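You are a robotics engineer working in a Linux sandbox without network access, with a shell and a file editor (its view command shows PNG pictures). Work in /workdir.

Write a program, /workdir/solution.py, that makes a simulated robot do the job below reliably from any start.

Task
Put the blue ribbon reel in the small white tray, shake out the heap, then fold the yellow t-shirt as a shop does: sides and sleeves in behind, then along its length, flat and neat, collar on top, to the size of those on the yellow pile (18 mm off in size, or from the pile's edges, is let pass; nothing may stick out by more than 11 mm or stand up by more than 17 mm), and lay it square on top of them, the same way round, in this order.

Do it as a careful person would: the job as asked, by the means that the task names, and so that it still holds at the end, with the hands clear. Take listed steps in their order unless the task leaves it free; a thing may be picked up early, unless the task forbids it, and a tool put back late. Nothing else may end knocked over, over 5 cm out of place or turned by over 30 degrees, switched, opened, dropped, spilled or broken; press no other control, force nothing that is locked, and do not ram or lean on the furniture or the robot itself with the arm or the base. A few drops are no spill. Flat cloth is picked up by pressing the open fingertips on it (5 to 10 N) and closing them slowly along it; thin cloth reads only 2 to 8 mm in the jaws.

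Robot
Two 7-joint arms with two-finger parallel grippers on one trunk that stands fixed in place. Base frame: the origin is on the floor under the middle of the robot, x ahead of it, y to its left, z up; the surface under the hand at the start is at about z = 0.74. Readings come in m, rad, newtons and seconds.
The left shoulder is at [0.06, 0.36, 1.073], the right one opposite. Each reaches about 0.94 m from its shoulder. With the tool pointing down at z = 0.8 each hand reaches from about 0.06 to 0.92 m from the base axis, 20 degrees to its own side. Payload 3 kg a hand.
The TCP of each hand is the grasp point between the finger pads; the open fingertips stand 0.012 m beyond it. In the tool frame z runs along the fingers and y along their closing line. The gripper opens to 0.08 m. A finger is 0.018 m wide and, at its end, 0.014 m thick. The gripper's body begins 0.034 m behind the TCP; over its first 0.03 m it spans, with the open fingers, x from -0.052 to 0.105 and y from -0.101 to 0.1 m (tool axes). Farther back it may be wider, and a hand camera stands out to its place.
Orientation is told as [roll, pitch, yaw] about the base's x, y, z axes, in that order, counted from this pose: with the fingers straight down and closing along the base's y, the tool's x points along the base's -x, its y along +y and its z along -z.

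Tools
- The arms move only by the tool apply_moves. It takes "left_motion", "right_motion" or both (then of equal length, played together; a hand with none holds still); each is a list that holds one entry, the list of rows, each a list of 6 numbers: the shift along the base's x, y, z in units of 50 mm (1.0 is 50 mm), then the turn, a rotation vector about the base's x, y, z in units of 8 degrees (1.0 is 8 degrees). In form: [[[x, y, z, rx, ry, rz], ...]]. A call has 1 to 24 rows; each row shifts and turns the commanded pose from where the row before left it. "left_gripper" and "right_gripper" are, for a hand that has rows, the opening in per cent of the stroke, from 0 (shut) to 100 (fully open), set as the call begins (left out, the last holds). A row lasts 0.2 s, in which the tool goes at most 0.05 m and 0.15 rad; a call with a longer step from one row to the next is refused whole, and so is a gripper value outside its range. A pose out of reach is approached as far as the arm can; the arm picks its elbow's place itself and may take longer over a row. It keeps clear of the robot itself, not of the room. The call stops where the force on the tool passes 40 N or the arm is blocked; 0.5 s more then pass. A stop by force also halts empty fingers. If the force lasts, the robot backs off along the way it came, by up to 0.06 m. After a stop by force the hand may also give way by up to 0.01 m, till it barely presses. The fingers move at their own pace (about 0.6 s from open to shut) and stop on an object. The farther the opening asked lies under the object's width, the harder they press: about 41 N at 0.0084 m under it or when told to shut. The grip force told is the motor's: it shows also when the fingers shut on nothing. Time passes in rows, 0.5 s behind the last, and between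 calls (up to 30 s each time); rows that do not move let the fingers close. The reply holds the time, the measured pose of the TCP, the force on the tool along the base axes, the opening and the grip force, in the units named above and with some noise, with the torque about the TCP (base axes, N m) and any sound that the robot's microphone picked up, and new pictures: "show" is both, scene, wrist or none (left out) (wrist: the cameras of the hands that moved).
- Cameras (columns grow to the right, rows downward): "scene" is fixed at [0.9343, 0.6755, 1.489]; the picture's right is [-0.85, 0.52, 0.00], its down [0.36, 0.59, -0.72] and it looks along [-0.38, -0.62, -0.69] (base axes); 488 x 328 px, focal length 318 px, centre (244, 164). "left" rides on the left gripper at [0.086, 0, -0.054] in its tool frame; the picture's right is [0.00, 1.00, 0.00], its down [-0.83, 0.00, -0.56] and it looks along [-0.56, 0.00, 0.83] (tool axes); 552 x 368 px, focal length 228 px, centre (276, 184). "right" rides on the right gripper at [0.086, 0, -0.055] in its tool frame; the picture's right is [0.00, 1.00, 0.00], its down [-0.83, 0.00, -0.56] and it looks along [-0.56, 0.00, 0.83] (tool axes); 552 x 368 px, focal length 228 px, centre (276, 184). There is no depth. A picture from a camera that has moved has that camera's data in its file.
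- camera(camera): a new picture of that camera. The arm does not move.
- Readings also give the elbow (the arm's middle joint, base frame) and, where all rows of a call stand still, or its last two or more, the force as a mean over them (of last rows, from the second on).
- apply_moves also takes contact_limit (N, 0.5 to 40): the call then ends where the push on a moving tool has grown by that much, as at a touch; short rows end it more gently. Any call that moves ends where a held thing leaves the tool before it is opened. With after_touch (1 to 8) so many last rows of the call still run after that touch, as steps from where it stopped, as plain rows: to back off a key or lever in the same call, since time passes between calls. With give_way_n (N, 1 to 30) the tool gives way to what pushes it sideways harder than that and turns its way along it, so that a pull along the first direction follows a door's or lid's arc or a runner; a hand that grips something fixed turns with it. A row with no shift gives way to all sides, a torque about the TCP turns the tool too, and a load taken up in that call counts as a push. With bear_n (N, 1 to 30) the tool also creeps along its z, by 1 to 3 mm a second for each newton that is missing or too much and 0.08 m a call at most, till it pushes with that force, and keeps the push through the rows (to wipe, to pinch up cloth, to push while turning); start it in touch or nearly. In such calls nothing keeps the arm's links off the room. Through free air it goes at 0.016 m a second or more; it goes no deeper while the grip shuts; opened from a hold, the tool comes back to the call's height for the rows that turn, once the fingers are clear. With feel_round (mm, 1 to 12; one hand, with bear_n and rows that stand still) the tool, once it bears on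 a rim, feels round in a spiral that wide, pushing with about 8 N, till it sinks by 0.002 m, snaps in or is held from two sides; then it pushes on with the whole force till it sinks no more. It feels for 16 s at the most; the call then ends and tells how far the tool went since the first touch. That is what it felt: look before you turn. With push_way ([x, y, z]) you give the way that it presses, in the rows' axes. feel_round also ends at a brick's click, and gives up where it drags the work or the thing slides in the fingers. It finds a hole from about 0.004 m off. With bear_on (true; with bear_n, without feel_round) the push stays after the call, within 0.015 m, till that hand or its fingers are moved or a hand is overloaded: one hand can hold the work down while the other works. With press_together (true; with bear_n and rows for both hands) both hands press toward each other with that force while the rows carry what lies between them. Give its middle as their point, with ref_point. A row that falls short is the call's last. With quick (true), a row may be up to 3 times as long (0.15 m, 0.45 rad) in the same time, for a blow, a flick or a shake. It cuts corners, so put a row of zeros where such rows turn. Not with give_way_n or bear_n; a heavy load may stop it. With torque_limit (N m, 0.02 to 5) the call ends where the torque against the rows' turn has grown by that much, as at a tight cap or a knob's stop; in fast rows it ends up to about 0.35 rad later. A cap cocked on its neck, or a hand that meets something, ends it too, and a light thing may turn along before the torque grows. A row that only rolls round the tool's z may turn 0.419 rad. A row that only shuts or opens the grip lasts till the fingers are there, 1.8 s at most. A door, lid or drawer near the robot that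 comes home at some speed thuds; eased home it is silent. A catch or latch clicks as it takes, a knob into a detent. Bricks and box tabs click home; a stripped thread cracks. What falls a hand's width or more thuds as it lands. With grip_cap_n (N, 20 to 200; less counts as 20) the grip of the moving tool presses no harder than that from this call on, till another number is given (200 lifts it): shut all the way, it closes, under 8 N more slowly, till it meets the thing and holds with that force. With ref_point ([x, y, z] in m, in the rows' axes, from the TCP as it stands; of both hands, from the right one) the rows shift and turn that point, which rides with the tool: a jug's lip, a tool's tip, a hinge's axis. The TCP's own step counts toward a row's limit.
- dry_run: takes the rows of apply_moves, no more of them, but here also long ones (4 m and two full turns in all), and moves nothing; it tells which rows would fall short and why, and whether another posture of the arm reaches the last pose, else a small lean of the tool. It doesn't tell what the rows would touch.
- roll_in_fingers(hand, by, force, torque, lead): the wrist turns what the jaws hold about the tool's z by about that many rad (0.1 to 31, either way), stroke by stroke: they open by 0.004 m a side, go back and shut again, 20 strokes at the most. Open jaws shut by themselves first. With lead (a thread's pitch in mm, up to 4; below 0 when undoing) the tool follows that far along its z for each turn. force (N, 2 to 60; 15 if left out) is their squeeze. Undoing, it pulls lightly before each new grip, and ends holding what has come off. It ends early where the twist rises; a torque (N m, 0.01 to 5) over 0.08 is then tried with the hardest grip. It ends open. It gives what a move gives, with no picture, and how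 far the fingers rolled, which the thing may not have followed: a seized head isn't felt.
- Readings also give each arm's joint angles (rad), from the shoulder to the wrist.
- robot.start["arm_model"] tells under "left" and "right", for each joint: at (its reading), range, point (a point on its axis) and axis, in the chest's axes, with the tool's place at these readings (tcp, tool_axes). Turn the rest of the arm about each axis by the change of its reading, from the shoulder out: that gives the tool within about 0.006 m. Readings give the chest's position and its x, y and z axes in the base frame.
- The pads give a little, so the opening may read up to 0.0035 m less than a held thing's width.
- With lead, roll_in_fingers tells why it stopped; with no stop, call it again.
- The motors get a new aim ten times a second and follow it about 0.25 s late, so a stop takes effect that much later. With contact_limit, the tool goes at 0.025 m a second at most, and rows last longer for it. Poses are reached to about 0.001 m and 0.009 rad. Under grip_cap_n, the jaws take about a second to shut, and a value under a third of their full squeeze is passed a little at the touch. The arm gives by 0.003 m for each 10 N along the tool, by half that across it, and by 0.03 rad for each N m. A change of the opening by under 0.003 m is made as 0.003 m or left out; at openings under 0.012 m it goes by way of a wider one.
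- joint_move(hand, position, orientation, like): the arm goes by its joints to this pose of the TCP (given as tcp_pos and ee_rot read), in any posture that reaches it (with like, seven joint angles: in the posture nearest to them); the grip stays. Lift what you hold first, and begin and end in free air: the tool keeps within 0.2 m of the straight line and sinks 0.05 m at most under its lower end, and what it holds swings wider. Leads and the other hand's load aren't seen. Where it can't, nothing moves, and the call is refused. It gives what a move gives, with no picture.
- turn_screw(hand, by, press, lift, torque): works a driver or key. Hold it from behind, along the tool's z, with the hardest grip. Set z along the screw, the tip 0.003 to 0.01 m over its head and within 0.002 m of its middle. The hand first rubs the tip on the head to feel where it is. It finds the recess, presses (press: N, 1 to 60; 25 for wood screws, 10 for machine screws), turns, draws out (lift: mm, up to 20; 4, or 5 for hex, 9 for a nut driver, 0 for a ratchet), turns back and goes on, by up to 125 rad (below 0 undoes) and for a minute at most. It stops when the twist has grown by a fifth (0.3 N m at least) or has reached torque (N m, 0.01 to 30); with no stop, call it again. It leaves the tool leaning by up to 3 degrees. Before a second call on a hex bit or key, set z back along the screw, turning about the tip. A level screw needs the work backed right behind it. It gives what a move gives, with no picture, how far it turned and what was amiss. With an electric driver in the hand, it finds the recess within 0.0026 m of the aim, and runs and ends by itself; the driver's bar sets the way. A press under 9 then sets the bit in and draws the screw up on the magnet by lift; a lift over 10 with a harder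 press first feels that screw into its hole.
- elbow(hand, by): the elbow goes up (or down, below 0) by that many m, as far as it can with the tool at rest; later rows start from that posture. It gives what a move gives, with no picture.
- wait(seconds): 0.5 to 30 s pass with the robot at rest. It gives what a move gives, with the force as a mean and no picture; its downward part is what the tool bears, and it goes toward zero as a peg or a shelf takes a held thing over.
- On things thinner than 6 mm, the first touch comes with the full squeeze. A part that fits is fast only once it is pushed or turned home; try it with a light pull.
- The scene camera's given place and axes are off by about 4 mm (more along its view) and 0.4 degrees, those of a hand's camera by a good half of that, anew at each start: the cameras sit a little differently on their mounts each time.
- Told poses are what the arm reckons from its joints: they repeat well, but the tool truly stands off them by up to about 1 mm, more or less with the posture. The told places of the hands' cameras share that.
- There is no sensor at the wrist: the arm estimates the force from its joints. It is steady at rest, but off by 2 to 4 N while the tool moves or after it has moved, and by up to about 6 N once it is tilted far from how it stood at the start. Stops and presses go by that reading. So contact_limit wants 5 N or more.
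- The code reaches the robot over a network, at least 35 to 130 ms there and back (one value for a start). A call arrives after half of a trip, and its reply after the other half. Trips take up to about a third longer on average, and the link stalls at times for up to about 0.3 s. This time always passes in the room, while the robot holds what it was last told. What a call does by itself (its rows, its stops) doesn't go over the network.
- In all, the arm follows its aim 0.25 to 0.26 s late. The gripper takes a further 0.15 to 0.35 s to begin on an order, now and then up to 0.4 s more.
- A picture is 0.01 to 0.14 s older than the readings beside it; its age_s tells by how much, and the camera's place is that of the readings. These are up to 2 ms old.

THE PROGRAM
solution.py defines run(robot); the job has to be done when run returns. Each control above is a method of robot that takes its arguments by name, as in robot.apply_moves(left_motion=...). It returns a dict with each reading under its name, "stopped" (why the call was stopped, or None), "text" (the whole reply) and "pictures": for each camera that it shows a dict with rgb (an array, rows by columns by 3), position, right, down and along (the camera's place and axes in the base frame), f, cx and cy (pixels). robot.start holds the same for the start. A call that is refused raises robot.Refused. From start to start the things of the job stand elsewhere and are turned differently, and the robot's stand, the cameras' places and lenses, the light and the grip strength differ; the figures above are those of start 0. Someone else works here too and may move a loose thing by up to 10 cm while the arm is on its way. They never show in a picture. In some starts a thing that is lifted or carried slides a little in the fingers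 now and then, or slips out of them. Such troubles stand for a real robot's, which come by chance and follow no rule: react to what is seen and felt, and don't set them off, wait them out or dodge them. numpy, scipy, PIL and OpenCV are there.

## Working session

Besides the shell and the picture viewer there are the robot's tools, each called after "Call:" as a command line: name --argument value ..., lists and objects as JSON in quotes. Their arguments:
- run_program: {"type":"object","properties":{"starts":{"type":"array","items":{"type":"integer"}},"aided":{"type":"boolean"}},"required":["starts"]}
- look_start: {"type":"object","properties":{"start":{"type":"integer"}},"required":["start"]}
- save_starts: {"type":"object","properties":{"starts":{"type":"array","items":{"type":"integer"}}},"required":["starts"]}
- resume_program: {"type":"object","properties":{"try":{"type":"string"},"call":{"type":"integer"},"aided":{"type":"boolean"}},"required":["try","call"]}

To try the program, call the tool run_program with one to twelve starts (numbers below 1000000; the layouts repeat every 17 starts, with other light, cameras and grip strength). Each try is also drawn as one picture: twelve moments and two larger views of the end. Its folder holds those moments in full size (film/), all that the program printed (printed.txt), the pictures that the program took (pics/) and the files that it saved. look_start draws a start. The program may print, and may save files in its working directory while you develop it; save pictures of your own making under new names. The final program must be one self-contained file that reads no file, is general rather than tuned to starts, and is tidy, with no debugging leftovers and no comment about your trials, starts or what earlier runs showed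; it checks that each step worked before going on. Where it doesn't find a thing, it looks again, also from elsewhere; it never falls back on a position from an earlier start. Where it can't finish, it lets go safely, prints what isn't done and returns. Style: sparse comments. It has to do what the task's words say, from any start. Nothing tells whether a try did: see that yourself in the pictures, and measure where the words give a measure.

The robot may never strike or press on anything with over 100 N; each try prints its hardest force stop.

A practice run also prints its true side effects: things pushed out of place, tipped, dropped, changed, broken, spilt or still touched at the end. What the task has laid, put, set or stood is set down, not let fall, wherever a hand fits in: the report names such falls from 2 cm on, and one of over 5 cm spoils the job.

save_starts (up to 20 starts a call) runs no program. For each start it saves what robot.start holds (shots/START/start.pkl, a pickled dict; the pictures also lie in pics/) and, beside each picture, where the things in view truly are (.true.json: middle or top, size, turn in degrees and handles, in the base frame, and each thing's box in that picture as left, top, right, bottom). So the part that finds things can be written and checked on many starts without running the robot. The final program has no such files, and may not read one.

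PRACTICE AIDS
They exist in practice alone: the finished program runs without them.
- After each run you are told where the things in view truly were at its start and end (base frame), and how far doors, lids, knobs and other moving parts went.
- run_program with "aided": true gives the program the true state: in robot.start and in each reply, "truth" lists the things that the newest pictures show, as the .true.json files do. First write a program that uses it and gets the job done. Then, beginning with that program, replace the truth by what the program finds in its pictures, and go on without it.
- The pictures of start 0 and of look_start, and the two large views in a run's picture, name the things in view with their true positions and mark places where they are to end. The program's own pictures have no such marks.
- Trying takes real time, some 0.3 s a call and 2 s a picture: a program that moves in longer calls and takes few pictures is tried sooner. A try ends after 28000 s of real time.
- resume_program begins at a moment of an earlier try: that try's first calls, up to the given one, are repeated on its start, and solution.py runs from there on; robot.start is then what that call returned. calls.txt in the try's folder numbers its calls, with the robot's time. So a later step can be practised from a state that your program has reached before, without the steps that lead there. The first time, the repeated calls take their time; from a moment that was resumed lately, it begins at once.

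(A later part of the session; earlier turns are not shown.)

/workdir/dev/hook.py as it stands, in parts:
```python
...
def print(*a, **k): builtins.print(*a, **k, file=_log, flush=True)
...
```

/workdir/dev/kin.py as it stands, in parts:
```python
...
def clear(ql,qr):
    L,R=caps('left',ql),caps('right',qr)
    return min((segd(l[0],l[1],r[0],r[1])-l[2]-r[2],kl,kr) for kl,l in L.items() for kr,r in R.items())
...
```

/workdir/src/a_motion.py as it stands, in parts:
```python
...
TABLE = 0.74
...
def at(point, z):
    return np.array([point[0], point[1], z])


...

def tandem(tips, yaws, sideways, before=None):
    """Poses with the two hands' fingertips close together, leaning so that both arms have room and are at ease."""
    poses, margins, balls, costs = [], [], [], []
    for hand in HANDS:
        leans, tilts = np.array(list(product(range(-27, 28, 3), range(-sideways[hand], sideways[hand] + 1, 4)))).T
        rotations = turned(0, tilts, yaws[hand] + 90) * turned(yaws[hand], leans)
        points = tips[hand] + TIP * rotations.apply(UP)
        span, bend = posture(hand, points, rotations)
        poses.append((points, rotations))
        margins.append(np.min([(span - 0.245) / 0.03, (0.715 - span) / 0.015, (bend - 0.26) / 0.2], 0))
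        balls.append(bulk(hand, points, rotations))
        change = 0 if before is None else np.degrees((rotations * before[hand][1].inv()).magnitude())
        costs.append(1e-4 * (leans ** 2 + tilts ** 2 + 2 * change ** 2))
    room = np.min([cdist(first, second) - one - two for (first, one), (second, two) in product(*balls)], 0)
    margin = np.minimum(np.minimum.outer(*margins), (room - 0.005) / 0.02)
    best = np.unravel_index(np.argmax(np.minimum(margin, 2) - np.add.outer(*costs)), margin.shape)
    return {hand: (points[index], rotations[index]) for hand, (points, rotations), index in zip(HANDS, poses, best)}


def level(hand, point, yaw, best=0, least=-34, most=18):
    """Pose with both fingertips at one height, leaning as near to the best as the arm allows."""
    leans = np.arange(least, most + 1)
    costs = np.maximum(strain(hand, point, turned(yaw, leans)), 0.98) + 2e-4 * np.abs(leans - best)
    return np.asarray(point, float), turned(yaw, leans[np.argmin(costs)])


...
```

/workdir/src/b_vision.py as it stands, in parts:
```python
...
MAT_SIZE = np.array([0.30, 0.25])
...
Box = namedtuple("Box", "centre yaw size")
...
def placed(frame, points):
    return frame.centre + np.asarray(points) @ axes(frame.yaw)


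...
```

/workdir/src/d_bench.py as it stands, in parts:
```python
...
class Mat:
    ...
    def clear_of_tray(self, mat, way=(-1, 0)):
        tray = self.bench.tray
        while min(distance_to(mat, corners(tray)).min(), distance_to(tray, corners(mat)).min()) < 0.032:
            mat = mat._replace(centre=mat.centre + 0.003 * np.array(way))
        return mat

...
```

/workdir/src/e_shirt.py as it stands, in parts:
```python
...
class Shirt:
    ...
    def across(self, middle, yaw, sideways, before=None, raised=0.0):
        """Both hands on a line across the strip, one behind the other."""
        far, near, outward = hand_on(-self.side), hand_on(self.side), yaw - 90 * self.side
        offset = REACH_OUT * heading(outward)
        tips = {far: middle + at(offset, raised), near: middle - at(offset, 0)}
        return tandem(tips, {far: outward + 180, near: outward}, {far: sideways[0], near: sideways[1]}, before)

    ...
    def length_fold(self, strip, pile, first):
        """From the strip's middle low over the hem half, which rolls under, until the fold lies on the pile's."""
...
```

```bash
cd /workdir; cat src/e_shirt.py
```

```text
# Pairs of marks to hang the shirt by (the second on the same or the other side), how far it then hangs down,
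# and how much less neatly it lies afterwards.
HOLDS = (("shoulder", "hem", 1, 0.37, 0.0), ("shoulder", "corner", 1, 0.39, 0.1), ("cuff", "corner", 1, 0.44, 0.6),
         ("corner", "corner", -1, 0.46, 0.0), ("cuff", "cuff", -1, 0.38, 0.7))
LINE_DROP = 0.37
REACH_OUT = 0.085
STRETCH = 0.012


def bar(middle, width, angle=0.0, lean=0.0, towards=0.0):
    """Both hands side by side, their cameras outwards."""
    return {hand: (middle + at(heading(angle + 90), 0) * SIDE[hand] * width / 2,
                   turned(angle - 90 * SIDE[hand], lean, towards)) for hand in HANDS}


def apart(station, by):
    return {hand: (point + [0, by * SIDE[hand], 0], rotation) for hand, (point, rotation) in station.items()}


class Shirt:
    def __init__(self, bench, mat):
        self.bench, self.arms, self.mat = bench, bench.arms, mat
        self.side, self.zone = mat.side, mat.zone
        self.guesses = 0
        self.kept = 0
        self.turned_up = False
        self.misses = []

    def lift(self, hand, point, clear):
        """Pick the shirt up with one hand and shake it; returns that hand."""
        arms, bench = self.arms, self.bench
        bench.park(other(hand))
        arms.pinch({hand: level(hand, point + TIP * UP, bearing(from_shoulder(hand, point)))}, 70, clear)
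        top = np.array([bench.near + 0.2, min(point[1], bench.left - 0.15), 1.38])
        arms.carry(*[{hand: (place, turned(-20 * SIDE[hand]))} for place in (point + 0.16 * UP, at(top, 1.15), top)])
        arms.shake([hand], 3)
        return hand

    def lift_by_tip(self, mask):
        bench = self.bench
        line, normals = along(outlines(mask)[0], 0.003)
        merit = sharpness(mask, line) - 20 * bench.crowding(line) - 1.5 * bench.hidden(line, normals)
        for spot in self.misses:
            merit -= 0.5 * (length(line - spot) < 0.05)
        tips = np.column_stack([line, np.full(len(line), TABLE)])
        scores = {hand: merit - 6 * np.maximum(strain(hand, tips, turned()) - 1, 0) + 0.15 * SIDE[hand] * self.side
                  for hand in HANDS}
        hand = max(HANDS, key=lambda hand: scores[hand].max())
        self.misses.append(inside_tip(mask, line[np.argmax(scores[hand])]))
        self.lift(hand, at(self.misses[-1], TABLE), 0.011)
        self.misses.clear()
        return hand

    def set_down(self, hand, spot):
        self.arms.carry({hand: (at(spot, 1.36), turned(-20 * SIDE[hand]))})
        self.arms.move({hand: (at(spot, TABLE + 0.07), turned(-20 * SIDE[hand]))})
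        self.arms.grip([hand], 70)

    def trail(self, hand):
        """Lay the shirt, hanging from one hand, out in a line."""
        near, side = self.bench.near, SIDE[hand]
        first = np.array([max(near + 0.04, 0.32), self.zone - 0.24 * side, 1.33])
        last = np.array([min(near + 0.44, 0.74), self.zone + 0.22 * side, TABLE + 0.035])
        self.arms.carry({hand: (first, turned(-38 * side))})
        self.arms.carry({hand: (last, None)}, step=0.035)
        self.arms.grip([hand], 70)

    def pair_poses(self, left, right):
        """Poses that pinch across the line between two spots, and how awkward they are."""
        angle = wrap(bearing(left - right) - 90)
        poses = {hand: level(hand, at(spot, TABLE + TIP), angle - 90 * SIDE[hand])
                 for hand, spot in zip(HANDS, (left, right))}
        cost = sum(40 * max(strain(hand, *pose) - 1, 0) + 40 * self.bench.crowding(pose[0][:2])
                   for hand, pose in poses.items())
        return poses, cost + abs(angle) / 500 + 0.3 * max(abs(angle) - 108, 0) + 50 * max(0.25 - length(left - right), 0)

    def take(self, poses, opening=45):
        self.arms.move(lifted(poses, 0.96), grip=opening)
        self.arms.pinch(poses, opening)

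    def span(self):
        left, right = self.arms.position("left"), self.arms.position("right")
        return (left + right) / 2, length(left - right), wrap(bearing(left - right) - 90)

    def hang(self, top, most, angle=0.0):
        """Lift the shirt by both hands, draw it taut and shake it out; returns the hands' spacing."""
        middle, width, first = self.span()
        self.arms.carry(*[bar(at(middle + (top - middle) * part, TABLE + (top[2] - TABLE) * up), width,
                              first + (angle - first) * part) for part, up in ((0, 0.25), (0.3, 0.55), (0.65, 0.8), (1, 1))])
        if most > width + 0.015:
            count = int(np.ceil((most - width) / 0.02))
            hand = hand_on(-np.sign(top[1]))
            row = np.r_[heading(angle + 90) * SIDE[hand] * (most - width) / count, 0, 0, 0, 0]
            taut = self.arms.play({hand: [row] * count}, contact_limit=7)
            width = self.span()[1] - (0.015 if taut else 0)
            self.arms.carry(bar(top, width, angle))
        self.arms.shake(HANDS)
        return width

    def lay(self, first, end, width, drop, angle=0.0, lean=0):
        """Draw the hanging shirt down onto the table, on the way from the first point to the end."""
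        top, way = TABLE + drop + 0.025, unit(end - first)
        self.arms.carry(*[bar(at(first, top), width, angle)] * 5, step=0.04)
        self.arms.carry(bar(at(first + (end - first) * 0.6, top - 0.67 * (top - 0.785)), width, angle),
                        bar(at(end - 0.04 * way, TABLE + 0.045), width, angle, lean / 2, bearing(-way)),
                        bar(at(end, TABLE + 0.03), width, angle, lean, bearing(-way)), step=0.035)

    def stroke_off(self, way):
        """Let go of a fold, stroking it outwards."""
        arms = self.arms
        arms.grip(HANDS, 30)
        upright = {hand: (arms.position(hand) + at(way * 0.02, 0.11), turned(-90 * SIDE[hand])) for hand in HANDS}
        arms.move(arms.shifted(at(way * 0.04, 0)), arms.shifted(at(way * 0.045, 0.035)), upright, step=0.03)

    def spread(self, poses, most, drop):
        """One round of shaking out: take two points, let the shirt hang and lay it out afresh."""
        arms, near = self.arms, self.bench.near
        self.take(poses, 50)
        far = max(near + 0.04, 0.34) + drop
        width = self.hang(np.array([max(far - drop + 0.03, 0.4), self.zone, TABLE + drop + 0.07]), most)
        aside = abs(self.zone) + 0.36 - width / 2
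        far = min(far, 0.83, 0.06 + np.sqrt(0.86 ** 2 - aside ** 2))
        self.lay(np.array([max(0.27, far - drop - 0.04), self.zone]), np.array([far, self.zone]), width, drop)
        arms.grip(HANDS, 55)
        arms.move(arms.shifted([0.015, 0, 0.05]), arms.shifted([0.015, 0, 0.11]))

    def spread_by_tips(self, mask):
        """Take what look like two corners: the ends of a line of cloth, or a held corner and the trailing one."""
        line = outlines(mask)[0][::3]
        apart = length(line[:, None] - line)
        if apart.max() < 0.42 or self.guesses >= 3:
            self.guesses = self.kept = 0
            return self.trail(self.lift_by_tip(mask))
        if self.kept:
            old, new = farthest(line, [0.8, self.kept]), farthest(line, [-1, 0.35 * self.kept])
        else:
            old, new = sorted(line[list(np.unravel_index(apart.argmax(), apart.shape))], key=lambda tip: -tip[0])
        old, new = inside_tip(mask, old), inside_tip(mask, new)
        choices = {1: self.pair_poses(new, old), -1: self.pair_poses(old, new)}
        kept = min(choices, key=lambda side: choices[side][1])
        self.guesses += 1
        if choices[kept][1] > 3:
            self.guesses = 3
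            return self.spread_by_tips(mask)
        self.spread(choices[kept][0], 0.62, 0.44)
        self.kept = kept

    def best_hold(self, grasps, face_up):
        """The hold that best leads on to a shirt lying face up with its collar to the chosen side."""
        choices = []
        for first, second, same, drop, untidy in HOLDS:
            for side in (1, -1):
                pair = grasps[first, side], grasps[second, side * same]
                for left, right in (pair, pair[::-1]):
                    across = unit(left.own - right.own)
                    turns_over = (left.own + right.own) @ [across[1], -across[0]] < 0
                    collar = across[0] * self.side
                    rounds = 2.6 if collar < -0.7 else 1.3 if collar < 0.7 else float(face_up == turns_over)
                    poses, awkward = self.pair_poses(left.spot, right.spot)
                    doubt = left.doubt + right.doubt
                    choices.append((rounds + untidy + awkward + 3 * doubt, doubt + awkward / 4, face_up != turns_over,
                                    (poses, length(left.own - right.own), drop)))
        return min(choices, key=lambda choice: choice[0])[1:]

    def fold_near_side(self, poses, most):
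        """Lift the shirt by the line of the fold, so that the side hangs behind it, and lay it on that side."""
        angle = -self.mat.SLANT * self.side
        way = heading(angle)
        end = self.mat.folding_place - FOLDS.mean() * way - [0, 0.01 * self.side]
        self.take(poses)
        width = self.hang(at(end + 0.16 * way, TABLE + LINE_DROP + 0.06), most, angle)
        self.lay(end + min(LINE_DROP + 0.04, 0.86 - end[0]) * way, end, width + STRETCH, LINE_DROP, angle, 22)
        self.stroke_off(-way)

    def look_closely(self):
        x, y = self.mat.folding_place
        return self.bench.look_at_shirt(y, 0.17, x + 0.03)

    def fold_far_side(self):
        """Tuck the far side under in the same way; returns the strip."""
        near = self.side
        mask, flower = self.look_closely()
        lie = fit_shirt(mask, folded(near))
        if not shows_print(flower, lie):
            raise Trouble("the shirt does not lie face up")
        edge, stray = edge_line(mask, lie, near)
        offsets = near * np.polyval(edge, ENDS)
        if lie.overlap < 0.89 or stray > 0.012 or np.abs(offsets - WIDTHS / 2).max() > 0.018:
            raise Trouble("the first side is not folded neatly")
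        spots = [inside_edge(mask, placed(lie, [end, near * fold]), np.sign(end) * heading(lie.yaw))
                 for end, fold in zip(ENDS, offsets - WIDTHS)]
        self.take(self.pair_poses(*sorted(spots, key=lambda spot: -spot[1]))[0])
        middle, width, angle = self.span()
        inward = -heading(angle)
        path = ((0.01, 0.05, 0), (0.08, 0.135, 0), (0.15, 0.175, 0), (0.19, 0.175, 0), (0.19, 0.175, 0),
                (0.17, 0.15, 0), (0.10, 0.09, 6), (0.04, 0.045, 15), (0.005, 0.031, 22))
        self.arms.carry(*[bar(at(middle[:2] + inward * way, TABLE + up), width + STRETCH, angle, lean, angle + 180)
                          for way, up, lean in path], step=0.028)
        self.stroke_off(-inward)
        return find_strip(self.look_closely()[0], lie.yaw)

    def work_on(self, mask, flower):
        """Take the next step with the shirt as it lies; returns the strip once both sides are folded."""
        turned_up, self.turned_up = self.turned_up, False
        if area(mask) < 0.085:
            return self.spread_by_tips(mask)
        lie = fit_shirt(mask)
        grasps = {(mark, side): find_grasp(mask, lie, mark, side) for mark in MARKS for side in (1, -1)}
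        face_up = shows_print(flower, lie) or (turned_up and lie.overlap < 0.86)
        line = grasps["shoulder", self.side], grasps["hem", self.side]
        poses, awkward = self.pair_poses(*[grasp.spot for grasp in line[::self.side]])
        if max(grasp.doubt for grasp in line) < 0.3 and awkward < 1 and lie.overlap > 0.68:
            self.guesses = self.kept = 0
            width = length(line[0].own - line[1].own)
            if face_up:
                self.fold_near_side(poses, width)
                return self.fold_far_side()
            self.spread(poses, width, LINE_DROP)
            self.turned_up = True
            return None
        doubt, ends_face_up, hold = self.best_hold(grasps, face_up)
        if doubt > 1.1 and lie.overlap < 0.75:
            return self.spread_by_tips(mask)
        self.guesses = self.kept = 0
        self.spread(*hold)
        self.turned_up = ends_face_up
        return None

    def let_go(self):
        """Lay down whatever a hand still holds, and open both."""
        arms = self.arms
        holders = [hand for hand in HANDS if arms.holding([hand]) and arms.position(hand)[2] > TABLE + 0.15]
        try:
            if len(holders) == 1:
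                self.bench.park(other(holders[0]))
                arms.rise(holders, 1.3)
                self.trail(holders[0])
            elif holders:
                arms.move({hand: (at(arms.position(hand), TABLE + 0.1), None) for hand in HANDS})
        except Trouble as trouble:
            print("Letting go where the hands are:", trouble)
        self.kept = 0
        arms.grip(HANDS, 70)

    def make_room(self, mask):
        """Clear the table for spreading the shirt."""
        for _ in range(8):
            route = self.mat.route_past(mask)
            if route:
                return self.mat.bring_aside(route)
            try:
                self.set_down(self.lift_by_tip(mask), self.mat.free_spot()[0])
            except Trouble as trouble:
                print("Trying the heap again:", trouble)
                self.arms.grip(HANDS, 70)
            mask, _ = self.bench.look_at_shirt(0, 0.25)
        raise Trouble("the heap could not be moved")

    def shake_out_and_fold_sides(self):
        for _ in range(16):
            mask, flower = self.bench.look_at_shirt(self.zone)
            try:
                strip = self.work_on(mask, flower)
                if strip:
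                    return strip
            except Trouble as trouble:
                print("Shaking the shirt out again:", trouble)
                self.let_go()
        raise Trouble("the shirt would not lie flat")

    def across(self, middle, yaw, sideways, before=None, raised=0.0):
        """Both hands on a line across the strip, one behind the other."""
        far, near, outward = hand_on(-self.side), hand_on(self.side), yaw - 90 * self.side
        offset = REACH_OUT * heading(outward)
        tips = {far: middle + at(offset, raised), near: middle - at(offset, 0)}
        return tandem(tips, {far: outward + 180, near: outward}, {far: sideways[0], near: sideways[1]}, before)

    def take_middle(self, strip):
        """Pinch both edges of the strip, the far one first, which then leans out of the way; returns the poses."""
        arms, far, near = self.arms, hand_on(-self.side), hand_on(self.side)
        outward = strip.yaw - 90 * self.side
        first = {far: level(far, at(strip.centre + REACH_OUT * heading(outward), TABLE + TIP), outward + 180, 10)}
        station = self.across(at(strip.centre, TABLE), strip.yaw, (24, 0), raised=0.022)
        second = {near: station[near]}
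        for hand in (near, far):
            arms.reset(hand)
        arms.move(apart(lifted(first | second, 1.0), 0.16), grip=90)
        arms.right_elbows()
        arms.pinch(first, 90, clear=0.016)
        arms.carry({far: station[far]}, step=0.02)
        arms.move(apart(lifted(second, 0.9), 0.13), lifted(second, 0.87))
        arms.pinch(second, 90, clear=0.016)
        return station

    def length_fold(self, strip, pile, first):
        """From the strip's middle low over the hem half, which rolls under, until the fold lies on the pile's."""
        end = placed(pile, [0.03 - PILE_SIZE[0] / 2, 0])
        run, turn = length(end - strip.centre), wrap(pile.yaw - strip.yaw)
        stations = [first]
        for way, height, sideways in ((0, 0.038, 24), (0, 0.075, 24), (0.05, 0.085, 24), (0.18, 0.085, 20),
                                      (0.32, 0.095, 16), (run - 0.13, 0.095, 16), (run - 0.06, 0.09, 16), (run, 0.08, 16)):
            part = np.clip((way - 0.05) / 0.2, 0, 1)
            point = (1 - part) * placed(strip, [-way, 0]) + part * (end + heading(pile.yaw) * (run - way))
            stations.append(self.across(at(point, TABLE + height), strip.yaw + turn * part, [sideways] * 2, stations[-1]))
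        return stations[1:]

    def pat(self, hand, pile):
        """Press the fold and the rolled sides flat."""
        spots = ((-0.072, 0), (-0.072, 1), (0.05, 1), (0.05, -1), (-0.072, -1))
        stations = []
        for forward, side in spots:
            point, rotation = level(hand, at(placed(pile, [forward, 0.083 * side]), PILE_TOP + 0.011 + TIP),
                                    pile.yaw + 90 * self.side)
            stations += [{hand: (point + up * UP, rotation)} for up in (0.04, 0.04, 0, 0, 0, 0.04)]
        self.arms.move(*stations, grip=55)

    def release(self, onward):
        """Open both hands on the strip and take them out of each other's way."""
        arms = self.arms
        arms.grip(HANDS, 40)
        clear = arms.shifted(at(onward, 0.09))
        arms.move(arms.shifted(at(onward, 0.005)), clear, step=0.03)
        arms.move(apart(clear, 0.14))

    def fold_onto_pile(self, strip):
        """Fold the strip along its length, the hem half under, and draw it onto the pile."""
        for _ in range(3):
            self.mat.bring_to(strip)
            try:
                station = self.take_middle(strip)
                break
            except Trouble as trouble:
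                print("Taking the strip again:", trouble)
                self.release(np.zeros(2))
                strip = find_strip(self.look_closely()[0], strip.yaw)
        else:
            raise Trouble("the strip could not be taken")
        pile = self.bench.pile
        try:
            self.arms.carry(*self.length_fold(strip, pile, station), step=0.028)
        finally:
            self.release(-0.035 * heading(pile.yaw))
        self.bench.park(hand_on(self.side))
        self.pat(hand_on(-self.side), pile)

    def check_packet(self):
        bench = self.bench
        mat, pile = bench.mat, bench.pile
        pictures = bench.look_at_pile(mat)
        pile = pile._replace(centre=pile.centre + bench.mat.centre - mat.centre)
        if bench.shirt_in(pictures) or max(packet_errors(pictures, pile)) > 0.018:
            raise Trouble("the shirt does not lie square on the pile")

    def take_back(self):
        """Lift the shirt from wherever it has got to, put it on the table and move the mat aside."""
        bench = self.bench
        for forward in (0.08, 0, -0.08, 0.04):
            pictures = bench.views(0, 0.25)
            bench.note_pile(pictures, bench.mat)
            loose = bench.shirt_in(pictures)
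            try:
                if loose and bench.crowding(outlines(grown(loose[0], -0.004))[0]).min() == 0:
                    hand = self.lift_by_tip(loose[0])
                else:
                    hand = self.lift(hand_on(-self.side), at(placed(bench.pile, [forward, 0]), PILE_TOP), 0.04)
                self.set_down(hand, np.array([bench.near + 0.25, self.zone]))
                return self.mat.bring(self.mat.aside, self.mat.corner, 0.02, 6)
            except Trouble as trouble:
                print("Taking the shirt back again:", trouble)
                self.let_go()
        raise Trouble("the shirt could not be taken back")

    def fold_and_stack(self, heap):
        self.make_room(heap)
        for tries_left in (3, 2, 1, 0):
            strip = self.shake_out_and_fold_sides()
            try:
                self.fold_onto_pile(strip)
                return self.check_packet()
            except Trouble as trouble:
                if not tries_left:
                    raise
                print("Folding the shirt again:", trouble)
            self.take_back()
```

```bash
cd /workdir; cat dev/x41.py dev/e45.py dev/hook.py dev/trace.py dev/build.sh dev/plans2.py; ls dev runs
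```

```text
def tell(arms, frame, tag):
    arms.picture('scene')
    for t in arms.robot.truth or []:
        if t['name'] == 'yellow t-shirt':
            L = lambda ps: ' '.join('(%4d %4d %3d)' % (*np.round(local(frame, p[:2]) * 1000), round((p[2] - TABLE) * 1000)) for p in ps)
            print('T', tag, 'own', L(t['own_corners']), 'neck', L([t['neck']]), 'corners', L(sorted(t['corners'], key=lambda p: tuple(np.sign(local(frame, p[:2]) - local(frame, t['centre'][:2]))))), 'top', t['top_z'], 'real %.0f' % (time.time() - _T0))
STRIP = Box(np.array([0.585, -0.134]), -84.0, np.array([0.49, 0.195]))
PILE = Box(np.array([0.538, 0.285]), -83.3, PILE_SIZE); MAT = Box(np.array([0.539, 0.284]), -83.3, MAT_SIZE)
def probe(arms, u, out, opening, force, inset, yaw=0):
    hand = 'left' if out > 0 else 'right'
    outward = STRIP.yaw + 90
    p = placed(STRIP, [u, out * (0.0975 - 0.0165 * u - inset)])
    pose = {hand: level(hand, at(p, TABLE + TIP), outward + (180 if out > 0 else 0) + yaw, 6)}
    arms.move(lifted(pose, 0.9), grip=opening)
    arms.pinch(pose, opening, clear=0.016, force=force)
    g0 = arms.gap(hand); z = arms.position(hand)[2]
    arms.move(arms.shifted([0, 0, 0.05], [hand]), step=0.028); g1 = arms.gap(hand)
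    arms.move(arms.shifted([0, 0, -0.04], [hand]), step=0.028)
    arms.grip([hand], opening)
    arms.rise([hand], 0.9)
    print('P u %.2f out %d open %d force %d inset %.3f yaw %d: z %.3f gap %.4f -> %.4f real %.0f' % (u, out, opening, force, inset, yaw, z, g0, g1, time.time() - _T0))
def fold_trial(robot, opening=90, reach=0.085, end=0.032, onward=0.035, shift=0.0, force=7, low=0.08, src=('040_start29', 144), strip=STRIP, pat=True, wide=0.085, h=(0.075, 0.085, 0.085, 0.095), log=False):
    global REACH_OUT
    arms, bench, mat, shirt = restore(robot, *src)
    try:
        REACH_OUT = reach
        pile = bench.pile = PILE; bench.mat = MAT; self = shirt
        strip = strip._replace(centre=placed(strip, [0, shift]))
        far, near = hand_on(-self.side), hand_on(self.side)
        outward = strip.yaw - 90 * self.side
        first = {far: level(far, at(strip.centre + REACH_OUT * heading(outward), TABLE + TIP), outward + 180, 10)}
        station = self.across(at(strip.centre, TABLE), strip.yaw, (24, 0), raised=0.022)
        second = {near: station[near]}
        for hand in (near, far): arms.reset(hand)
        arms.move(apart(lifted(first | second, 1.0), 0.16), grip=opening)
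        arms.right_elbows()
        arms.pinch(first, opening, clear=0.016, force=force); g = [arms.gap(far)]
        arms.carry({far: station[far]}, step=0.02); g.append(arms.gap(far))
        arms.move(apart(lifted(second, 0.9), 0.13), lifted(second, 0.87))
        arms.pinch(second, opening, clear=0.016, force=force); g.append(arms.gap(near))
        tell(arms, strip, 'pinched')
        goal = placed(pile, [end - PILE_SIZE[0] / 2, 0])
        run, turn = length(goal - strip.centre), wrap(pile.yaw - strip.yaw)
        stations = [station]; REACH_OUT = wide
        for way, height, sideways in ((0, 0.038, 24), (0, h[0], 24), (0.05, h[1], 24), (0.18, h[2], 20),
                                      (0.29, h[3], 16), (run - 0.13, 0.095, 16), (run - 0.06, 0.09, 16), (run, low, 16)):
            part = np.clip((way - 0.05) / 0.2, 0, 1)
            point = (1 - part) * placed(strip, [-way, 0]) + part * (goal + heading(pile.yaw) * (run - way))
            stations.append(self.across(at(point, TABLE + height), strip.yaw + turn * part, [sideways] * 2, stations[-1]))
        if log:
            for i in range(1, 9, 2): arms.carry(*stations[i:i + 2], step=0.028); tell(arms, strip, i + 1)
        else: arms.carry(*stations[1:], step=0.028)
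        g += [arms.gap(far), arms.gap(near)]
        print('GAPS far %.4f %.4f near %.4f end far %.4f near %.4f' % tuple(g))
        self.release(-onward * heading(pile.yaw))
        tell(arms, pile, 'laid')
        if pat:
            bench.park(near); self.pat(far, pile); tell(arms, pile, 'patted')
        look(arms, bench)
    except Exception: print(traceback.format_exc())
    return arms, bench, mat, shirt
def look(arms, bench):
    packet_errors(bench.look_at_pile(MAT), PILE)
def nudge(arms, hand, side, us, face=0.099, opening=35, yaw=None):
    stations = []
    for u in us:
        for v, z in ((0.145, 0.045), (0.145, -0.008), (0.113, -0.008), (0.113, 0.003), (face, 0.003), (face, 0.003), (face + 0.008, 0.045)):
            stations.append({hand: level(hand, at(placed(PILE, [u, side * (v + 0.009)]), PILE_TOP + z + TIP), yaw, 0, -12, 12)})
    arms.move(lifted(stations[0], 0.9), grip=opening)
    arms.move(*stations, step=0.02)
    arms.rise([hand], 0.9)
def profile(mask, frame, tag):
    P = local(frame, outlines(mask)[0]); out = []
    for sgn in (1, -1):
        out.append([int(round(1000 * (sgn * P[np.abs(P[:, 0] - u) < 0.006, 1]).max())) for u in np.linspace(-0.22, 0.2, 8)])
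    print('PROFILE', tag, out[0], out[1], 'width', np.add(*out).tolist())
_fs = find_strip
def find_strip(mask, yaw):
    profile(mask, enclosing(outlines(mask)[0], yaw), 'strip')
    return _fs(mask, yaw)
_el = edge_line
def edge_line(mask, frame, side, *a):
    if isinstance(frame, Lie): profile(mask, frame, 'half')
    return _el(mask, frame, side, *a)
def run(robot):
    arms, bench, mat, shirt = restore(robot, *{29: ('040_start29', 111), 32: ('040_start32', 113)}[startno()])
    try:
        shirt.turned_up = True
        strip = shirt.work_on(*bench.look_at_shirt(shirt.zone))
        _lf = shirt.length_fold
        def lf(self, *a): tell(arms, strip, 'pinched'); print('GAPS', arms.gap('left'), arms.gap('right')); return _LF(self, *a)
        global _LF; _LF = Shirt.length_fold; Shirt.length_fold = lf
        shirt.fold_onto_pile(strip); tell(arms, bench.pile, 'patted')
        shirt.check_packet()
    except Exception: print(traceback.format_exc())


import builtins, os, time
_log = open('log.txt', 'a')
_T0 = time.time()
def print(*a, **k): builtins.print(*a, **k, file=_log, flush=True)
def startno(): return int(os.getcwd().split('start')[-1].split('_')[0])
_n = [0]; LIMIT = [4500]
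class Spy:
    def __init__(s, r): s.r = r; s.Refused = r.Refused; s.start = r.start; s.truth = None
    def __getattr__(s, name):
        def call(**k):
            if time.time() - _T0 > LIMIT[0] and name == 'camera': raise RuntimeError('dev time limit')
            r = getattr(s.r, name)(**k); _n[0] += 1
            if r.get('truth') and name == 'camera': s.truth = r['truth']
            if name == 'apply_moves':
                extra = [l for l in r['text'].split('\n') if ': [' not in l and 'finger_' not in l and not l.startswith('time') and not l.startswith('stops so far') and l.strip()]
                print('  #%d t=%.1f' % (_n[0], r['time']), ' '.join('%s=%s' % (a[:7], b) for a, b in k.items() if 'motion' not in a), *['%s %s %s F%s g%.4f' % (h[0], np.round(r[h+'_tcp_pos'], 3).tolist(), np.round(np.degrees(r[h+'_ee_rot'])).astype(int).tolist(), r[h+'_ft_force'], r[h+'_finger_gap']) for h in HANDS if h+'_motion' in k], r['stopped'] or '', ' / '.join(extra)[:260])
            elif name != 'camera': print('  #%d t=%.1f %s %s' % (_n[0], r.get('time', 0), name, k if name != 'dry_run' else ''), *([r['text'][-150:].replace('\n', ' / ')] if name in ('joint_move',) else []))
            return r
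        return call
def truth(arms, tag='', names=('yellow t-shirt',)):
    for t in arms.robot.truth or []:
        if t['name'] in names and 'centre' in t:
            print('TRUE', tag, t['name'], {k: t[k] for k in ('own_corners', 'neck', 'lies_open', 'top_z', 'centre', 'yaw', 'corners') if k in t}, 'real %.0f' % (time.time() - _T0))
def dump(tag, pictures, marks=(), lines=(), z=TABLE + 0.004):
    maps = [Map(p, z) for p in pictures]
    w = sum(m.seen[..., None] * 1.0 for m in maps)
    im = np.ascontiguousarray((sum(m.rgb * m.seen[..., None] for m in maps) / np.maximum(w, 1)).astype('u1'))
    for l in lines: cv2.polylines(im, [np.round(cells(l)).astype('i4')], True, (0, 0, 255), 1)
    for p in marks: cv2.circle(im, tuple(np.round(cells(p[:2])).astype(int).tolist()), 4, (255, 0, 0), -1)
    im = im[50:420, 280:900][::-1, ::-1].copy()
    cv2.putText(im, 's%d %s' % (startno(), tag), (4, 360), 0, 0.55, (255, 255, 255), 1)
    cv2.imwrite('v%03d_%s.png' % (_n[0], tag.split()[0]), im[..., ::-1])


import pickle, traceback, functools
_objs = {}
def _short(v):
    if isinstance(v, Box): return 'Box(%s,%.1f,%s)' % (np.round(v.centre, 3).tolist(), v.yaw, np.round(v.size, 3).tolist())
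    if isinstance(v, Lie): return 'Lie(%s,%.1f,m%.2f,ov%.3f)' % (np.round(v.centre, 3).tolist(), v.yaw, v.match, v.overlap)
    if isinstance(v, np.ndarray): return 'mask(%.3f)' % area(v) if v.shape == SHAPE else str(np.round(v, 3).tolist()) if v.size < 7 else 'arr'
    if isinstance(v, (float, np.floating)): return '%.3f' % v
    if isinstance(v, Rotation): return 'R'
    if isinstance(v, dict): return 'pic' if 'rgb' in v else '{' + ','.join('%s:%s' % (str(k)[:7], _short(x)) for k, x in list(v.items())[:2]) + '}'
    if isinstance(v, (list, tuple)): return '(' + ','.join(map(_short, v[:3])) + ')'
    return str(v)[:30]
def _wrap(owner, name, result=False):
    f = owner[name] if isinstance(owner, dict) else getattr(owner, name)
    @functools.wraps(f)
    def g(*a, **k):
        args = a if isinstance(owner, dict) else a[1:]
        if not isinstance(owner, dict): _objs[owner.__name__] = a[0]
        if not result: print('>', name, *map(_short, args), 'real %.0f' % (time.time() - _T0))
        r = f(*a, **k)
        if result: print('=', name, _short(r))
        return r
    if isinstance(owner, dict): owner[name] = g
    else: setattr(owner, name, g)
for _c, _names in ((Bench, 'survey look_at_pile'), (Reel, 'pick put'), (Mat, 'bring slide'), (Shirt, 'make_room lift_by_tip set_down trail spread spread_by_tips fold_near_side fold_far_side let_go fold_onto_pile work_on take_back take_middle check_packet lift')):
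    for _m in _names.split(): _wrap(_c, _m)
for _m in 'fit_shirt find_strip edge_line packet_errors'.split(): _wrap(globals(), _m, True)
_wrap(Shirt, 'best_hold', True); _wrap(Reel, 'seen_in', True)
_views = Bench.views
def _views2(self, *a, **k):
    r = _views(self, *a, **k)
    dump('view #%d' % _n[0], r)
    truth(self.arms, names=('yellow t-shirt', 'grey pile mat'))
    _objs['Bench'] = self
    _save()
    return r
def _save():
    pickle.dump({c: {k: tuple(v) if isinstance(v, Box) else v for k, v in vars(o).items() if k not in ('arms', 'bench', 'mat', 'robot', 'state') or isinstance(v, Box)} for c, o in _objs.items() if c != 'Arms'}, open('state%03d.pkl' % _n[0], 'wb'))
Bench.views = _views2
_note = Bench.note_pile
def _note2(self, *p):
    r = _note(self, *p); print('= pile', r, _short(self.mat), _short(self.pile), 'near/left', self.near, self.left); _save(); return r
Bench.note_pile = _note2
def restore(robot, folder, call):
    _n[0] += call
    S = pickle.load(open(sorted(f for f in __import__('glob').glob('/workdir/runs/%s/state*.pkl' % folder) if int(f[-7:-4]) <= call)[-1], 'rb'))
    arms = Arms(Spy(robot)); bench = Bench(arms)
    def fill(o, d): vars(o).update({k: Box(*v) if isinstance(v, tuple) and len(v) == 3 else v for k, v in d.items()})
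    fill(bench, S['Bench'])
    if 'Mat' in S:
        keep = bench.mat; bench.mat = Box(*S['Mat']['home']); mat = Mat(bench, S['Mat']['side']); bench.mat = keep
    else: mat = Mat(bench, 1)
    shirt = Shirt(bench, mat); fill(shirt, {k: v for k, v in S.get('Shirt', {}).items() if k not in ('side', 'zone')})
    _objs.update(Bench=bench, Mat=mat, Shirt=shirt)
    return arms, bench, mat, shirt
_run = run
def run(robot):
    try: _run(Spy(robot))
    except Exception: print(traceback.format_exc())
#!/bin/sh
cd /workdir; cat src/*.py dev/hook.py dev/trace.py "$@" > solution.py; python3 -m py_compile solution.py && rm -rf __pycache__
exec(open('/workdir/dev/plans.py').read().split("    print(s,")[0].replace("for s in range(17):","def setup(s):")+"    return b,M\n")
np.set_printoptions(precision=1,suppress=True,linewidth=220)
for s in (0,1,2,3,9,10,12,15):
    b,M=setup(s); sh=Shirt(b,M); res=[]
    for dx,dy,da in ((0,0,0),(0.012,0.015,-2),(0.012,-0.015,2),(-0.012,0.015,2),(0.012,0.015,2)):
        out=[]; ac=Shirt.across
        def spy(*a,**k):
            r=ac(sh,*a,**k); out.append(r[1]); return r
        sh.across=spy
        yaw=M.side*(90-M.SLANT+da); strip=Box(M.folding_place+[dx,dy*M.side],yaw,np.array([.485,.21])); pile=M.clear_of_tray(Box(placed(strip,[-0.4175,0]),yaw,MAT_SIZE))
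        st,m=sh.across(at(strip.centre,TABLE),yaw,(0,0))
        if m<1: st,_=sh.across(at(strip.centre,TABLE),yaw,(24,0),raised=.022)
        sh.length_fold(strip,pile,st); res.append('%.1f/%.1f@%d'%(m,min(out[-10:]),np.argmin(out[-10:])))
    print(s,M.side,M.folding_place.round(3).tolist(),res,flush=True)
dev:
build.sh
cal.py
e12.py
e14.py
e16.py
e17.py
e18.py
e19.py
e20.py
e21.py
e22.py
e23.py
e24.py
e25.py
e26.py
e27.py
e29.py
e32.py
e34.py
e36.py
e37.py
e38.py
e39.py
e41.py
e42.py
e43.py
e44.py
e45.py
ed.py
hook.py
kin.py
lib0.py
mont.py
off.py
old
pk.py
plans.py
plans2.py
pv.py
show.sh
stereo.py
t_survey.py
tan2.py
tmap.py
tmap2.py
tmap3.py
top.py
trace.py
util.py
x1.py
x2.py
x3.py
x36.py
x41.py

runs:
002_start0
003_start0
004_start0
004_start2
004_start4
004_start6
005_start0
005_start13
005_start2
005_start5
005_start6
005_start8
006_start13
007_start13
008_start13
009_start13
010_start13
011_start0
011_start1
011_start10
011_start11
011_start12
011_start14
011_start15
011_start16
011_start2
011_start3
011_start8
011_start9
012_start0
012_start9
013_start0
013_start10
013_start3
013_start9
014_start9
015_start10
015_start16
015_start3
015_start9
016_start9
017_start9
018_start9
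019_start9
020_start9
021_start9
022_start9
023_start9
024_start9
025_start9
026_start9
027_start9
028_start9
029_start0
030_start0
030_start12
031_start0
031_start12
032_start0
033_start12
033_start5
034_start5
035_start1
035_start12
036_start1
037_start1
038_start1
039_start1
040_start29
040_start32
041_start29
042_start29
043_start29
044_start29
045_start29
```

```bash
cd /workdir; cat dev/pv.py dev/off.py dev/plans.py dev/ed.py; grep -v '^  #\|^= pile' runs/045_start29/log.txt | tail -40
```

```text
exec(open('/workdir/dev/off.py').read())
import stereo as ST
rows=[]
for spec in sys.argv[1:]:
    run,k=spec.split(':'); ps=pairs(run)[int(k)][1]
    b=Bench(None); b.note_pile(ps)
    a=np.arange(0.16,-0.16,-0.001); U,V=np.meshgrid(a,a,indexing='ij'); P=placed(b.mat,np.dstack([U,V]))
    ims=[cv2.remap(p['rgb'],*ST.warp(p,P[...,0],P[...,1],0.805),cv2.INTER_LINEAR)[...,::-1].copy() for p in ps]
    for im in ims:
        for m,c in ((0,(255,0,0)),(18,(0,0,255))): cv2.rectangle(im,(160-107-m,160-122-m),(160+107+m,160+122+m),c,1)
    im=np.hstack(ims).copy(); cv2.putText(im,spec,(4,14),0,0.45,(255,255,255),1); rows.append(im)
if len(rows)>1 and len(rows)%2: rows.append(0*rows[0])
im=rows[0] if len(rows)==1 else np.vstack([np.hstack(rows[i:i+2]) for i in range(0,len(rows),2)])
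cv2.imwrite('/tmp/a.png',cv2.resize(im,None,fx=1.25,fy=1.25))
import sys,json,pickle,time,glob,os,re; sys.path.insert(0,'/workdir/dev')
from util import loadpic
from mont import mont
exec(''.join(open(f).read() for f in sorted(glob.glob('/workdir/src/*.py'))))
def pairs(run):
    fs=sorted(glob.glob(f'/workdir/runs/{run}/pics/*.png')); out=[]
    for a,b in zip(fs,fs[1:]):
        if a.endswith('left.png') and b.endswith('right.png') and '/000_' not in a:
            A,B=loadpic(a),loadpic(b)
            if A['position'][2]>1.2 and B['position'][2]>1.2: out.append((os.path.basename(a)[:3],[A,B]))
    return out
def fake(pictures):
    job=Job.__new__(Job); f=[x for x in map(find_pile,pictures) if x]
    job.mat,job.pile=min(f,key=lambda found: np.abs(found[0].size - MAT_SIZE).sum()) if f else (None,Box(np.array([0.5,0.9]),0,np.array([.2,.2])))
    return job
def draw(tag,pictures,marks=(),lines=(),z=TABLE+0.004,crop=(30,440,400,800)):
    maps=[Map(p,z) for p in pictures]; w=sum(m.seen[...,None]*1.0 for m in maps)
    im=np.ascontiguousarray((sum(m.rgb*m.seen[...,None] for m in maps)/np.maximum(w,1)).astype('u1'))
    for l,c in zip(lines,[(0,0,255),(255,0,0),(0,150,0),(0,0,0)]): cv2.polylines(im,[np.round(cells(l)).astype('i4')],True,c,1)
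    for p in marks: cv2.circle(im,tuple(np.round(cells(p[:2])).astype(int).tolist()),4,(255,0,0),-1)
    im=im[crop[0]:crop[1],crop[2]:crop[3]][::-1,::-1].copy(); cv2.putText(im,tag,(4,14),0,0.45,(255,255,255),1)
    return im[...,::-1].copy()
exec(open('/workdir/dev/off.py').read())
class A: pass
NL={0:(.30,.53),1:(.35,.48),2:(.245,.58),3:(.245,.28),4:(.3,.53),5:(.3,.53),6:(.32,.64),7:(.35,.48),8:(.245,.58),9:(.25,.53),10:(.35,.43),11:(.35,.48),12:(.40,.48),13:(.3,.58),14:(.30,.53),15:(.35,.28),16:(.35,.48)}
for s in range(17):
    T={}
    for g in glob.glob(f'/workdir/shots/{s}/pics/*.true.json'):
        j=json.load(open(g))
        for t in (j if isinstance(j,list) else j.get('things',j.get('truth',[]))): T.setdefault(t['name'],t)
    t=T['small white tray']; m=T['grey pile mat']
    b=Bench(A()); b.near,b.left=NL[s]; b.tray=Box(np.array(t['top'][:2]),t['yaw'],np.array([.12,.12])); b.mat=Box(np.array(m['centre'][:2]),m['yaw']+90,MAT_SIZE); b.pile=b.mat._replace(size=PILE_SIZE)
    heap=length(GRID-T['yellow t-shirt']['centre'][:2])<0.115
    Ms=[Mat(b,1),Mat(b,-1)]; M=min(Ms,key=lambda M:M.bother(heap))
    print(s,'mat',b.mat.centre,round(b.mat.yaw),'| side',M.side,[round(float(x.bother(heap)),3) for x in Ms],'fold',M.folding_place.round(3),'zone %.2f'%M.zone,'aside',M.aside.centre.round(3),'room',[round(float(M.room(outlines(heap)[0],l).min()),2) for l in M.routes(M.aside)],'stretch',[round(float(M.effort(l)),3) for l in M.routes(M.aside)],M.free_spot() if not M.route_past(heap) else '')
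def sub(p,old,new,count=1):
    s=open(p).read(); assert s.count(old)>=1,(p,old); open(p,'w').write(s.replace(old,new,count))
def cut(p,a,b,new):
    s=open(p).read(); i=s.index(a); j=len(s) if b is None else s.index(b,i); open(p,'w').write(s[:i]+new+s[j:])
A,B,C,D,S,F=['/workdir/src/'+n+'.py' for n in 'a_motion b_vision c_cloth d_bench e_shirt f_run'.split()]
TRUE  yellow t-shirt {'own_corners': [[0.819, 0.069, 0.76], [0.575, 0.049, 0.742], [0.502, -0.322, 0.749], [0.679, -0.256, 0.746]], 'neck': [0.775, -0.395, 0.742], 'lies_open': 0.73, 'top_z': 0.776, 'centre': [0.712, -0.179, 0.746], 'corners': [[0.491, -0.321, 0.752], [0.826, -0.399, 0.745], [0.839, 0.073, 0.747], [0.568, 0.056, 0.745]]} real 545
> work_on mask(0.134) mask(0.000) real 545
= fit_shirt Lie([0.738, -0.176],-85.8,m0.59,ov0.756)
> fold_near_side {left:([0.641, 0.034, 0.752],R),right:([0.667, -0.378, 0.752],R)} 0.423 real 546
> fold_far_side real 656
TRUE  yellow t-shirt {'own_corners': [[0.688, 0.114, 0.742], [0.499, 0.095, 0.742], [0.59, -0.268, 0.743], [0.86, -0.23, 0.747]], 'neck': [0.612, -0.367, 0.742], 'lies_open': 0.75, 'top_z': 0.763, 'centre': [0.612, -0.145, 0.746], 'corners': [[0.446, 0.088, 0.763], [0.507, -0.367, 0.746], [0.86, -0.23, 0.747], [0.695, 0.121, 0.746]]} real 659
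= fit_shirt Lie([0.576, -0.138],-81.8,m0.94,ov0.954)
PROFILE half [164, 168, 173, 177, 179, 248, 259, 159] [98, 96, 97, 100, 100, 100, 102, 104] width [262, 264, 270, 277, 279, 348, 361, 263]
= edge_line ([-0.019, -0.098],0.003)
TRUE  yellow t-shirt {'own_corners': [[0.583, 0.098, 0.753], [0.504, 0.095, 0.742], [0.59, -0.268, 0.743], [0.546, -0.279, 0.746]], 'neck': [0.614, -0.368, 0.742], 'lies_open': 0.52, 'top_z': 0.766, 'centre': [0.583, -0.15, 0.748], 'corners': [[0.453, 0.091, 0.762], [0.51, -0.367, 0.745], [0.702, -0.347, 0.757], [0.645, 0.111, 0.753]]} real 740
PROFILE strip [100, 100, 99, 99, 99, 99, 102, 101] [93, 94, 95, 96, 97, 97, 100, 103] width [193, 194, 194, 195, 196, 196, 202, 204]
= edge_line ([0.005, 0.099],0.003)
= edge_line ([-0.016, -0.096],0.003)
= find_strip Box([0.578, -0.135],-82.2,[0.492, 0.195])
> fold_onto_pile Box([0.578, -0.135],-82.2,[0.492, 0.195]) real 740
> bring Box([0.521, 0.283],-82.2,[0.3, 0.25]) [-1, 1] 0.012 3 real 740
> slide Box([0.521, 0.283],-82.2,[0.3, 0.25]) [-1, 1] real 740
> look_at_pile Box([0.521, 0.283],-82.0,[0.3, 0.25]) real 748
TRUE  yellow t-shirt {'own_corners': [[0.583, 0.098, 0.753], [0.504, 0.095, 0.742], [0.59, -0.268, 0.743], [0.546, -0.279, 0.746]], 'neck': [0.614, -0.368, 0.742], 'lies_open': 0.52, 'top_z': 0.766, 'centre': [0.583, -0.15, 0.748], 'corners': [[0.453, 0.091, 0.762], [0.51, -0.367, 0.745], [0.702, -0.347, 0.757], [0.645, 0.111, 0.753]]} real 752
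> take_middle Box([0.578, -0.135],-82.2,[0.492, 0.195]) real 752
T pinched own (-202   55  11) (-219  -51   2) ( 119  -13   3) ( 113  -49   7) neck ( 204   12   2) corners (-215  -95   5) (-202  117   8) ( 184 -103  10) ( 188  108  10) top 0.787 real 862
GAPS 0.0052 0.0062
T patted own (  98   50  56) ( 107  -51  59) (  35  -19  56) (  22  -56  63) neck ( 111    2  56) corners (-122  -89  62) (-117  103  65) ( 107 -104  50) (  93  113  52) top 0.818 real 967
> check_packet real 967
> look_at_pile Box([0.519, 0.286],-82.8,[0.3, 0.25]) real 967
TRUE  yellow t-shirt {'own_corners': [[0.58, 0.196, 0.796], [0.481, 0.175, 0.799], [0.504, 0.25, 0.796], [0.465, 0.258, 0.803]], 'neck': [0.534, 0.177, 0.796], 'lies_open': 0.29, 'top_z': 0.818, 'centre': [0.518, 0.297, 0.8], 'corners': [[0.414, 0.397, 0.802], [0.428, 0.168, 0.79], [0.642, 0.209, 0.792], [0.606, 0.416, 0.805]]} real 973
= packet_errors (0.010,0.010,0.006)
```

```bash
cd /workdir; cat > dev/plans2.py <<'EOF'
exec(open('/workdir/dev/plans.py').read().split("    print(s,")[0].replace("for s in range(17):","def setup(s):")+"    return b,M\n")
import inspect
src=open('/workdir/src/a_motion.py').read(); i=src.index('def tandem'); j=src.index('def level')
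MARG=[]
exec(src[i:j].replace("    return {hand:","    MARG.append(margin[best])\n    return {hand:"))
np.set_printoptions(precision=1,suppress=True,linewidth=220)
for s in (0,2,3,9,10,12,15):
    b,M=setup(s); sh=Shirt(b,M)
    for R in (0.085,0.075,0.065):
        REACH_OUT=R
        yaw=M.side*(90-M.SLANT); strip=Box(M.folding_place,yaw,np.array([.485,.21])); pile=M.clear_of_tray(Box(placed(strip,[-0.4175,0]),yaw,MAT_SIZE))
        MARG.clear()
        st=sh.across(at(strip.centre,TABLE),yaw,(24,0),raised=.022)
        sh.length_fold(strip,pile,st)
        print(s,M.side,M.folding_place.round(3).tolist(),R,np.array(MARG),flush=True)
EOF
python3 dev/plans2.py; python3 dev/pv.py 045_start29:-1 040_start32:-1
```

```text
0 1 [0.491, 0.14] 0.085 [1.8 2.1 2.  2.  2.1 2.4 2.  2.2 2.3]
0 1 [0.491, 0.14] 0.075 [1.5 2.  2.  2.  2.1 2.3 2.3 2.1 2. ]
0 1 [0.491, 0.14] 0.065 [1.2 2.  2.  2.1 2.  2.2 2.1 2.  2.1]
2 1 [0.491, 0.14] 0.085 [1.8 2.1 2.  2.  2.1 2.4 2.  2.2 2.3]
2 1 [0.491, 0.14] 0.075 [1.5 2.  2.  2.  2.1 2.3 2.3 2.1 2. ]
2 1 [0.491, 0.14] 0.065 [1.2 2.  2.  2.1 2.  2.2 2.1 2.  2.1]
3 -1 [0.491, -0.214] 0.085 [1.6 2.  2.1 2.1 2.1 2.  2.2 2.4 2.1]
3 -1 [0.491, -0.214] 0.075 [1.4 2.1 2.  2.  2.2 2.1 2.  2.2 2. ]
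3 -1 [0.491, -0.214] 0.065 [1.1 1.9 2.1 2.1 2.  2.2 2.  2.1 2. ]
9 -1 [0.491, -0.134] 0.085 [1.8 2.1 2.1 2.1 2.1 2.4 2.1 2.3 2.2]
9 -1 [0.491, -0.134] 0.075 [1.5 2.  2.  2.  2.  2.2 2.1 2.1 2.1]
9 -1 [0.491, -0.134] 0.065 [1.2 2.1 2.  2.1 2.  2.2 2.1 2.  2.1]
10 1 [0.526, 0.14] 0.085 [2.1 2.  2.1 2.1 2.  2.1 2.  2.1 2. ]
10 1 [0.526, 0.14] 0.075 [1.8 2.1 2.  2.  2.  2.2 2.2 2.  2. ]
10 1 [0.526, 0.14] 0.065 [1.5 2.  2.  2.  2.1 2.1 2.  2.2 2.2]
12 -1 [0.576, -0.14] 0.085 [1.7 2.1 2.2 2.1 2.1 2.2 2.  2.  2.1]
12 -1 [0.576, -0.14] 0.075 [1.4 2.  2.1 2.1 2.1 2.  2.2 2.  2. ]
12 -1 [0.576, -0.14] 0.065 [1.4 1.9 2.  2.  2.1 2.2 2.1 2.  2.2]
15 -1 [0.526, -0.214] 0.085 [1.3 2.1 2.  2.  2.  2.2 2.1 2.2 2.1]
15 -1 [0.526, -0.214] 0.075 [1.2 1.9 2.1 2.1 2.  2.  2.2 2.4 2. ]
15 -1 [0.526, -0.214] 0.065 [1.3 1.8 2.1 2.  2.  2.  2.1 2.  2.2]
```

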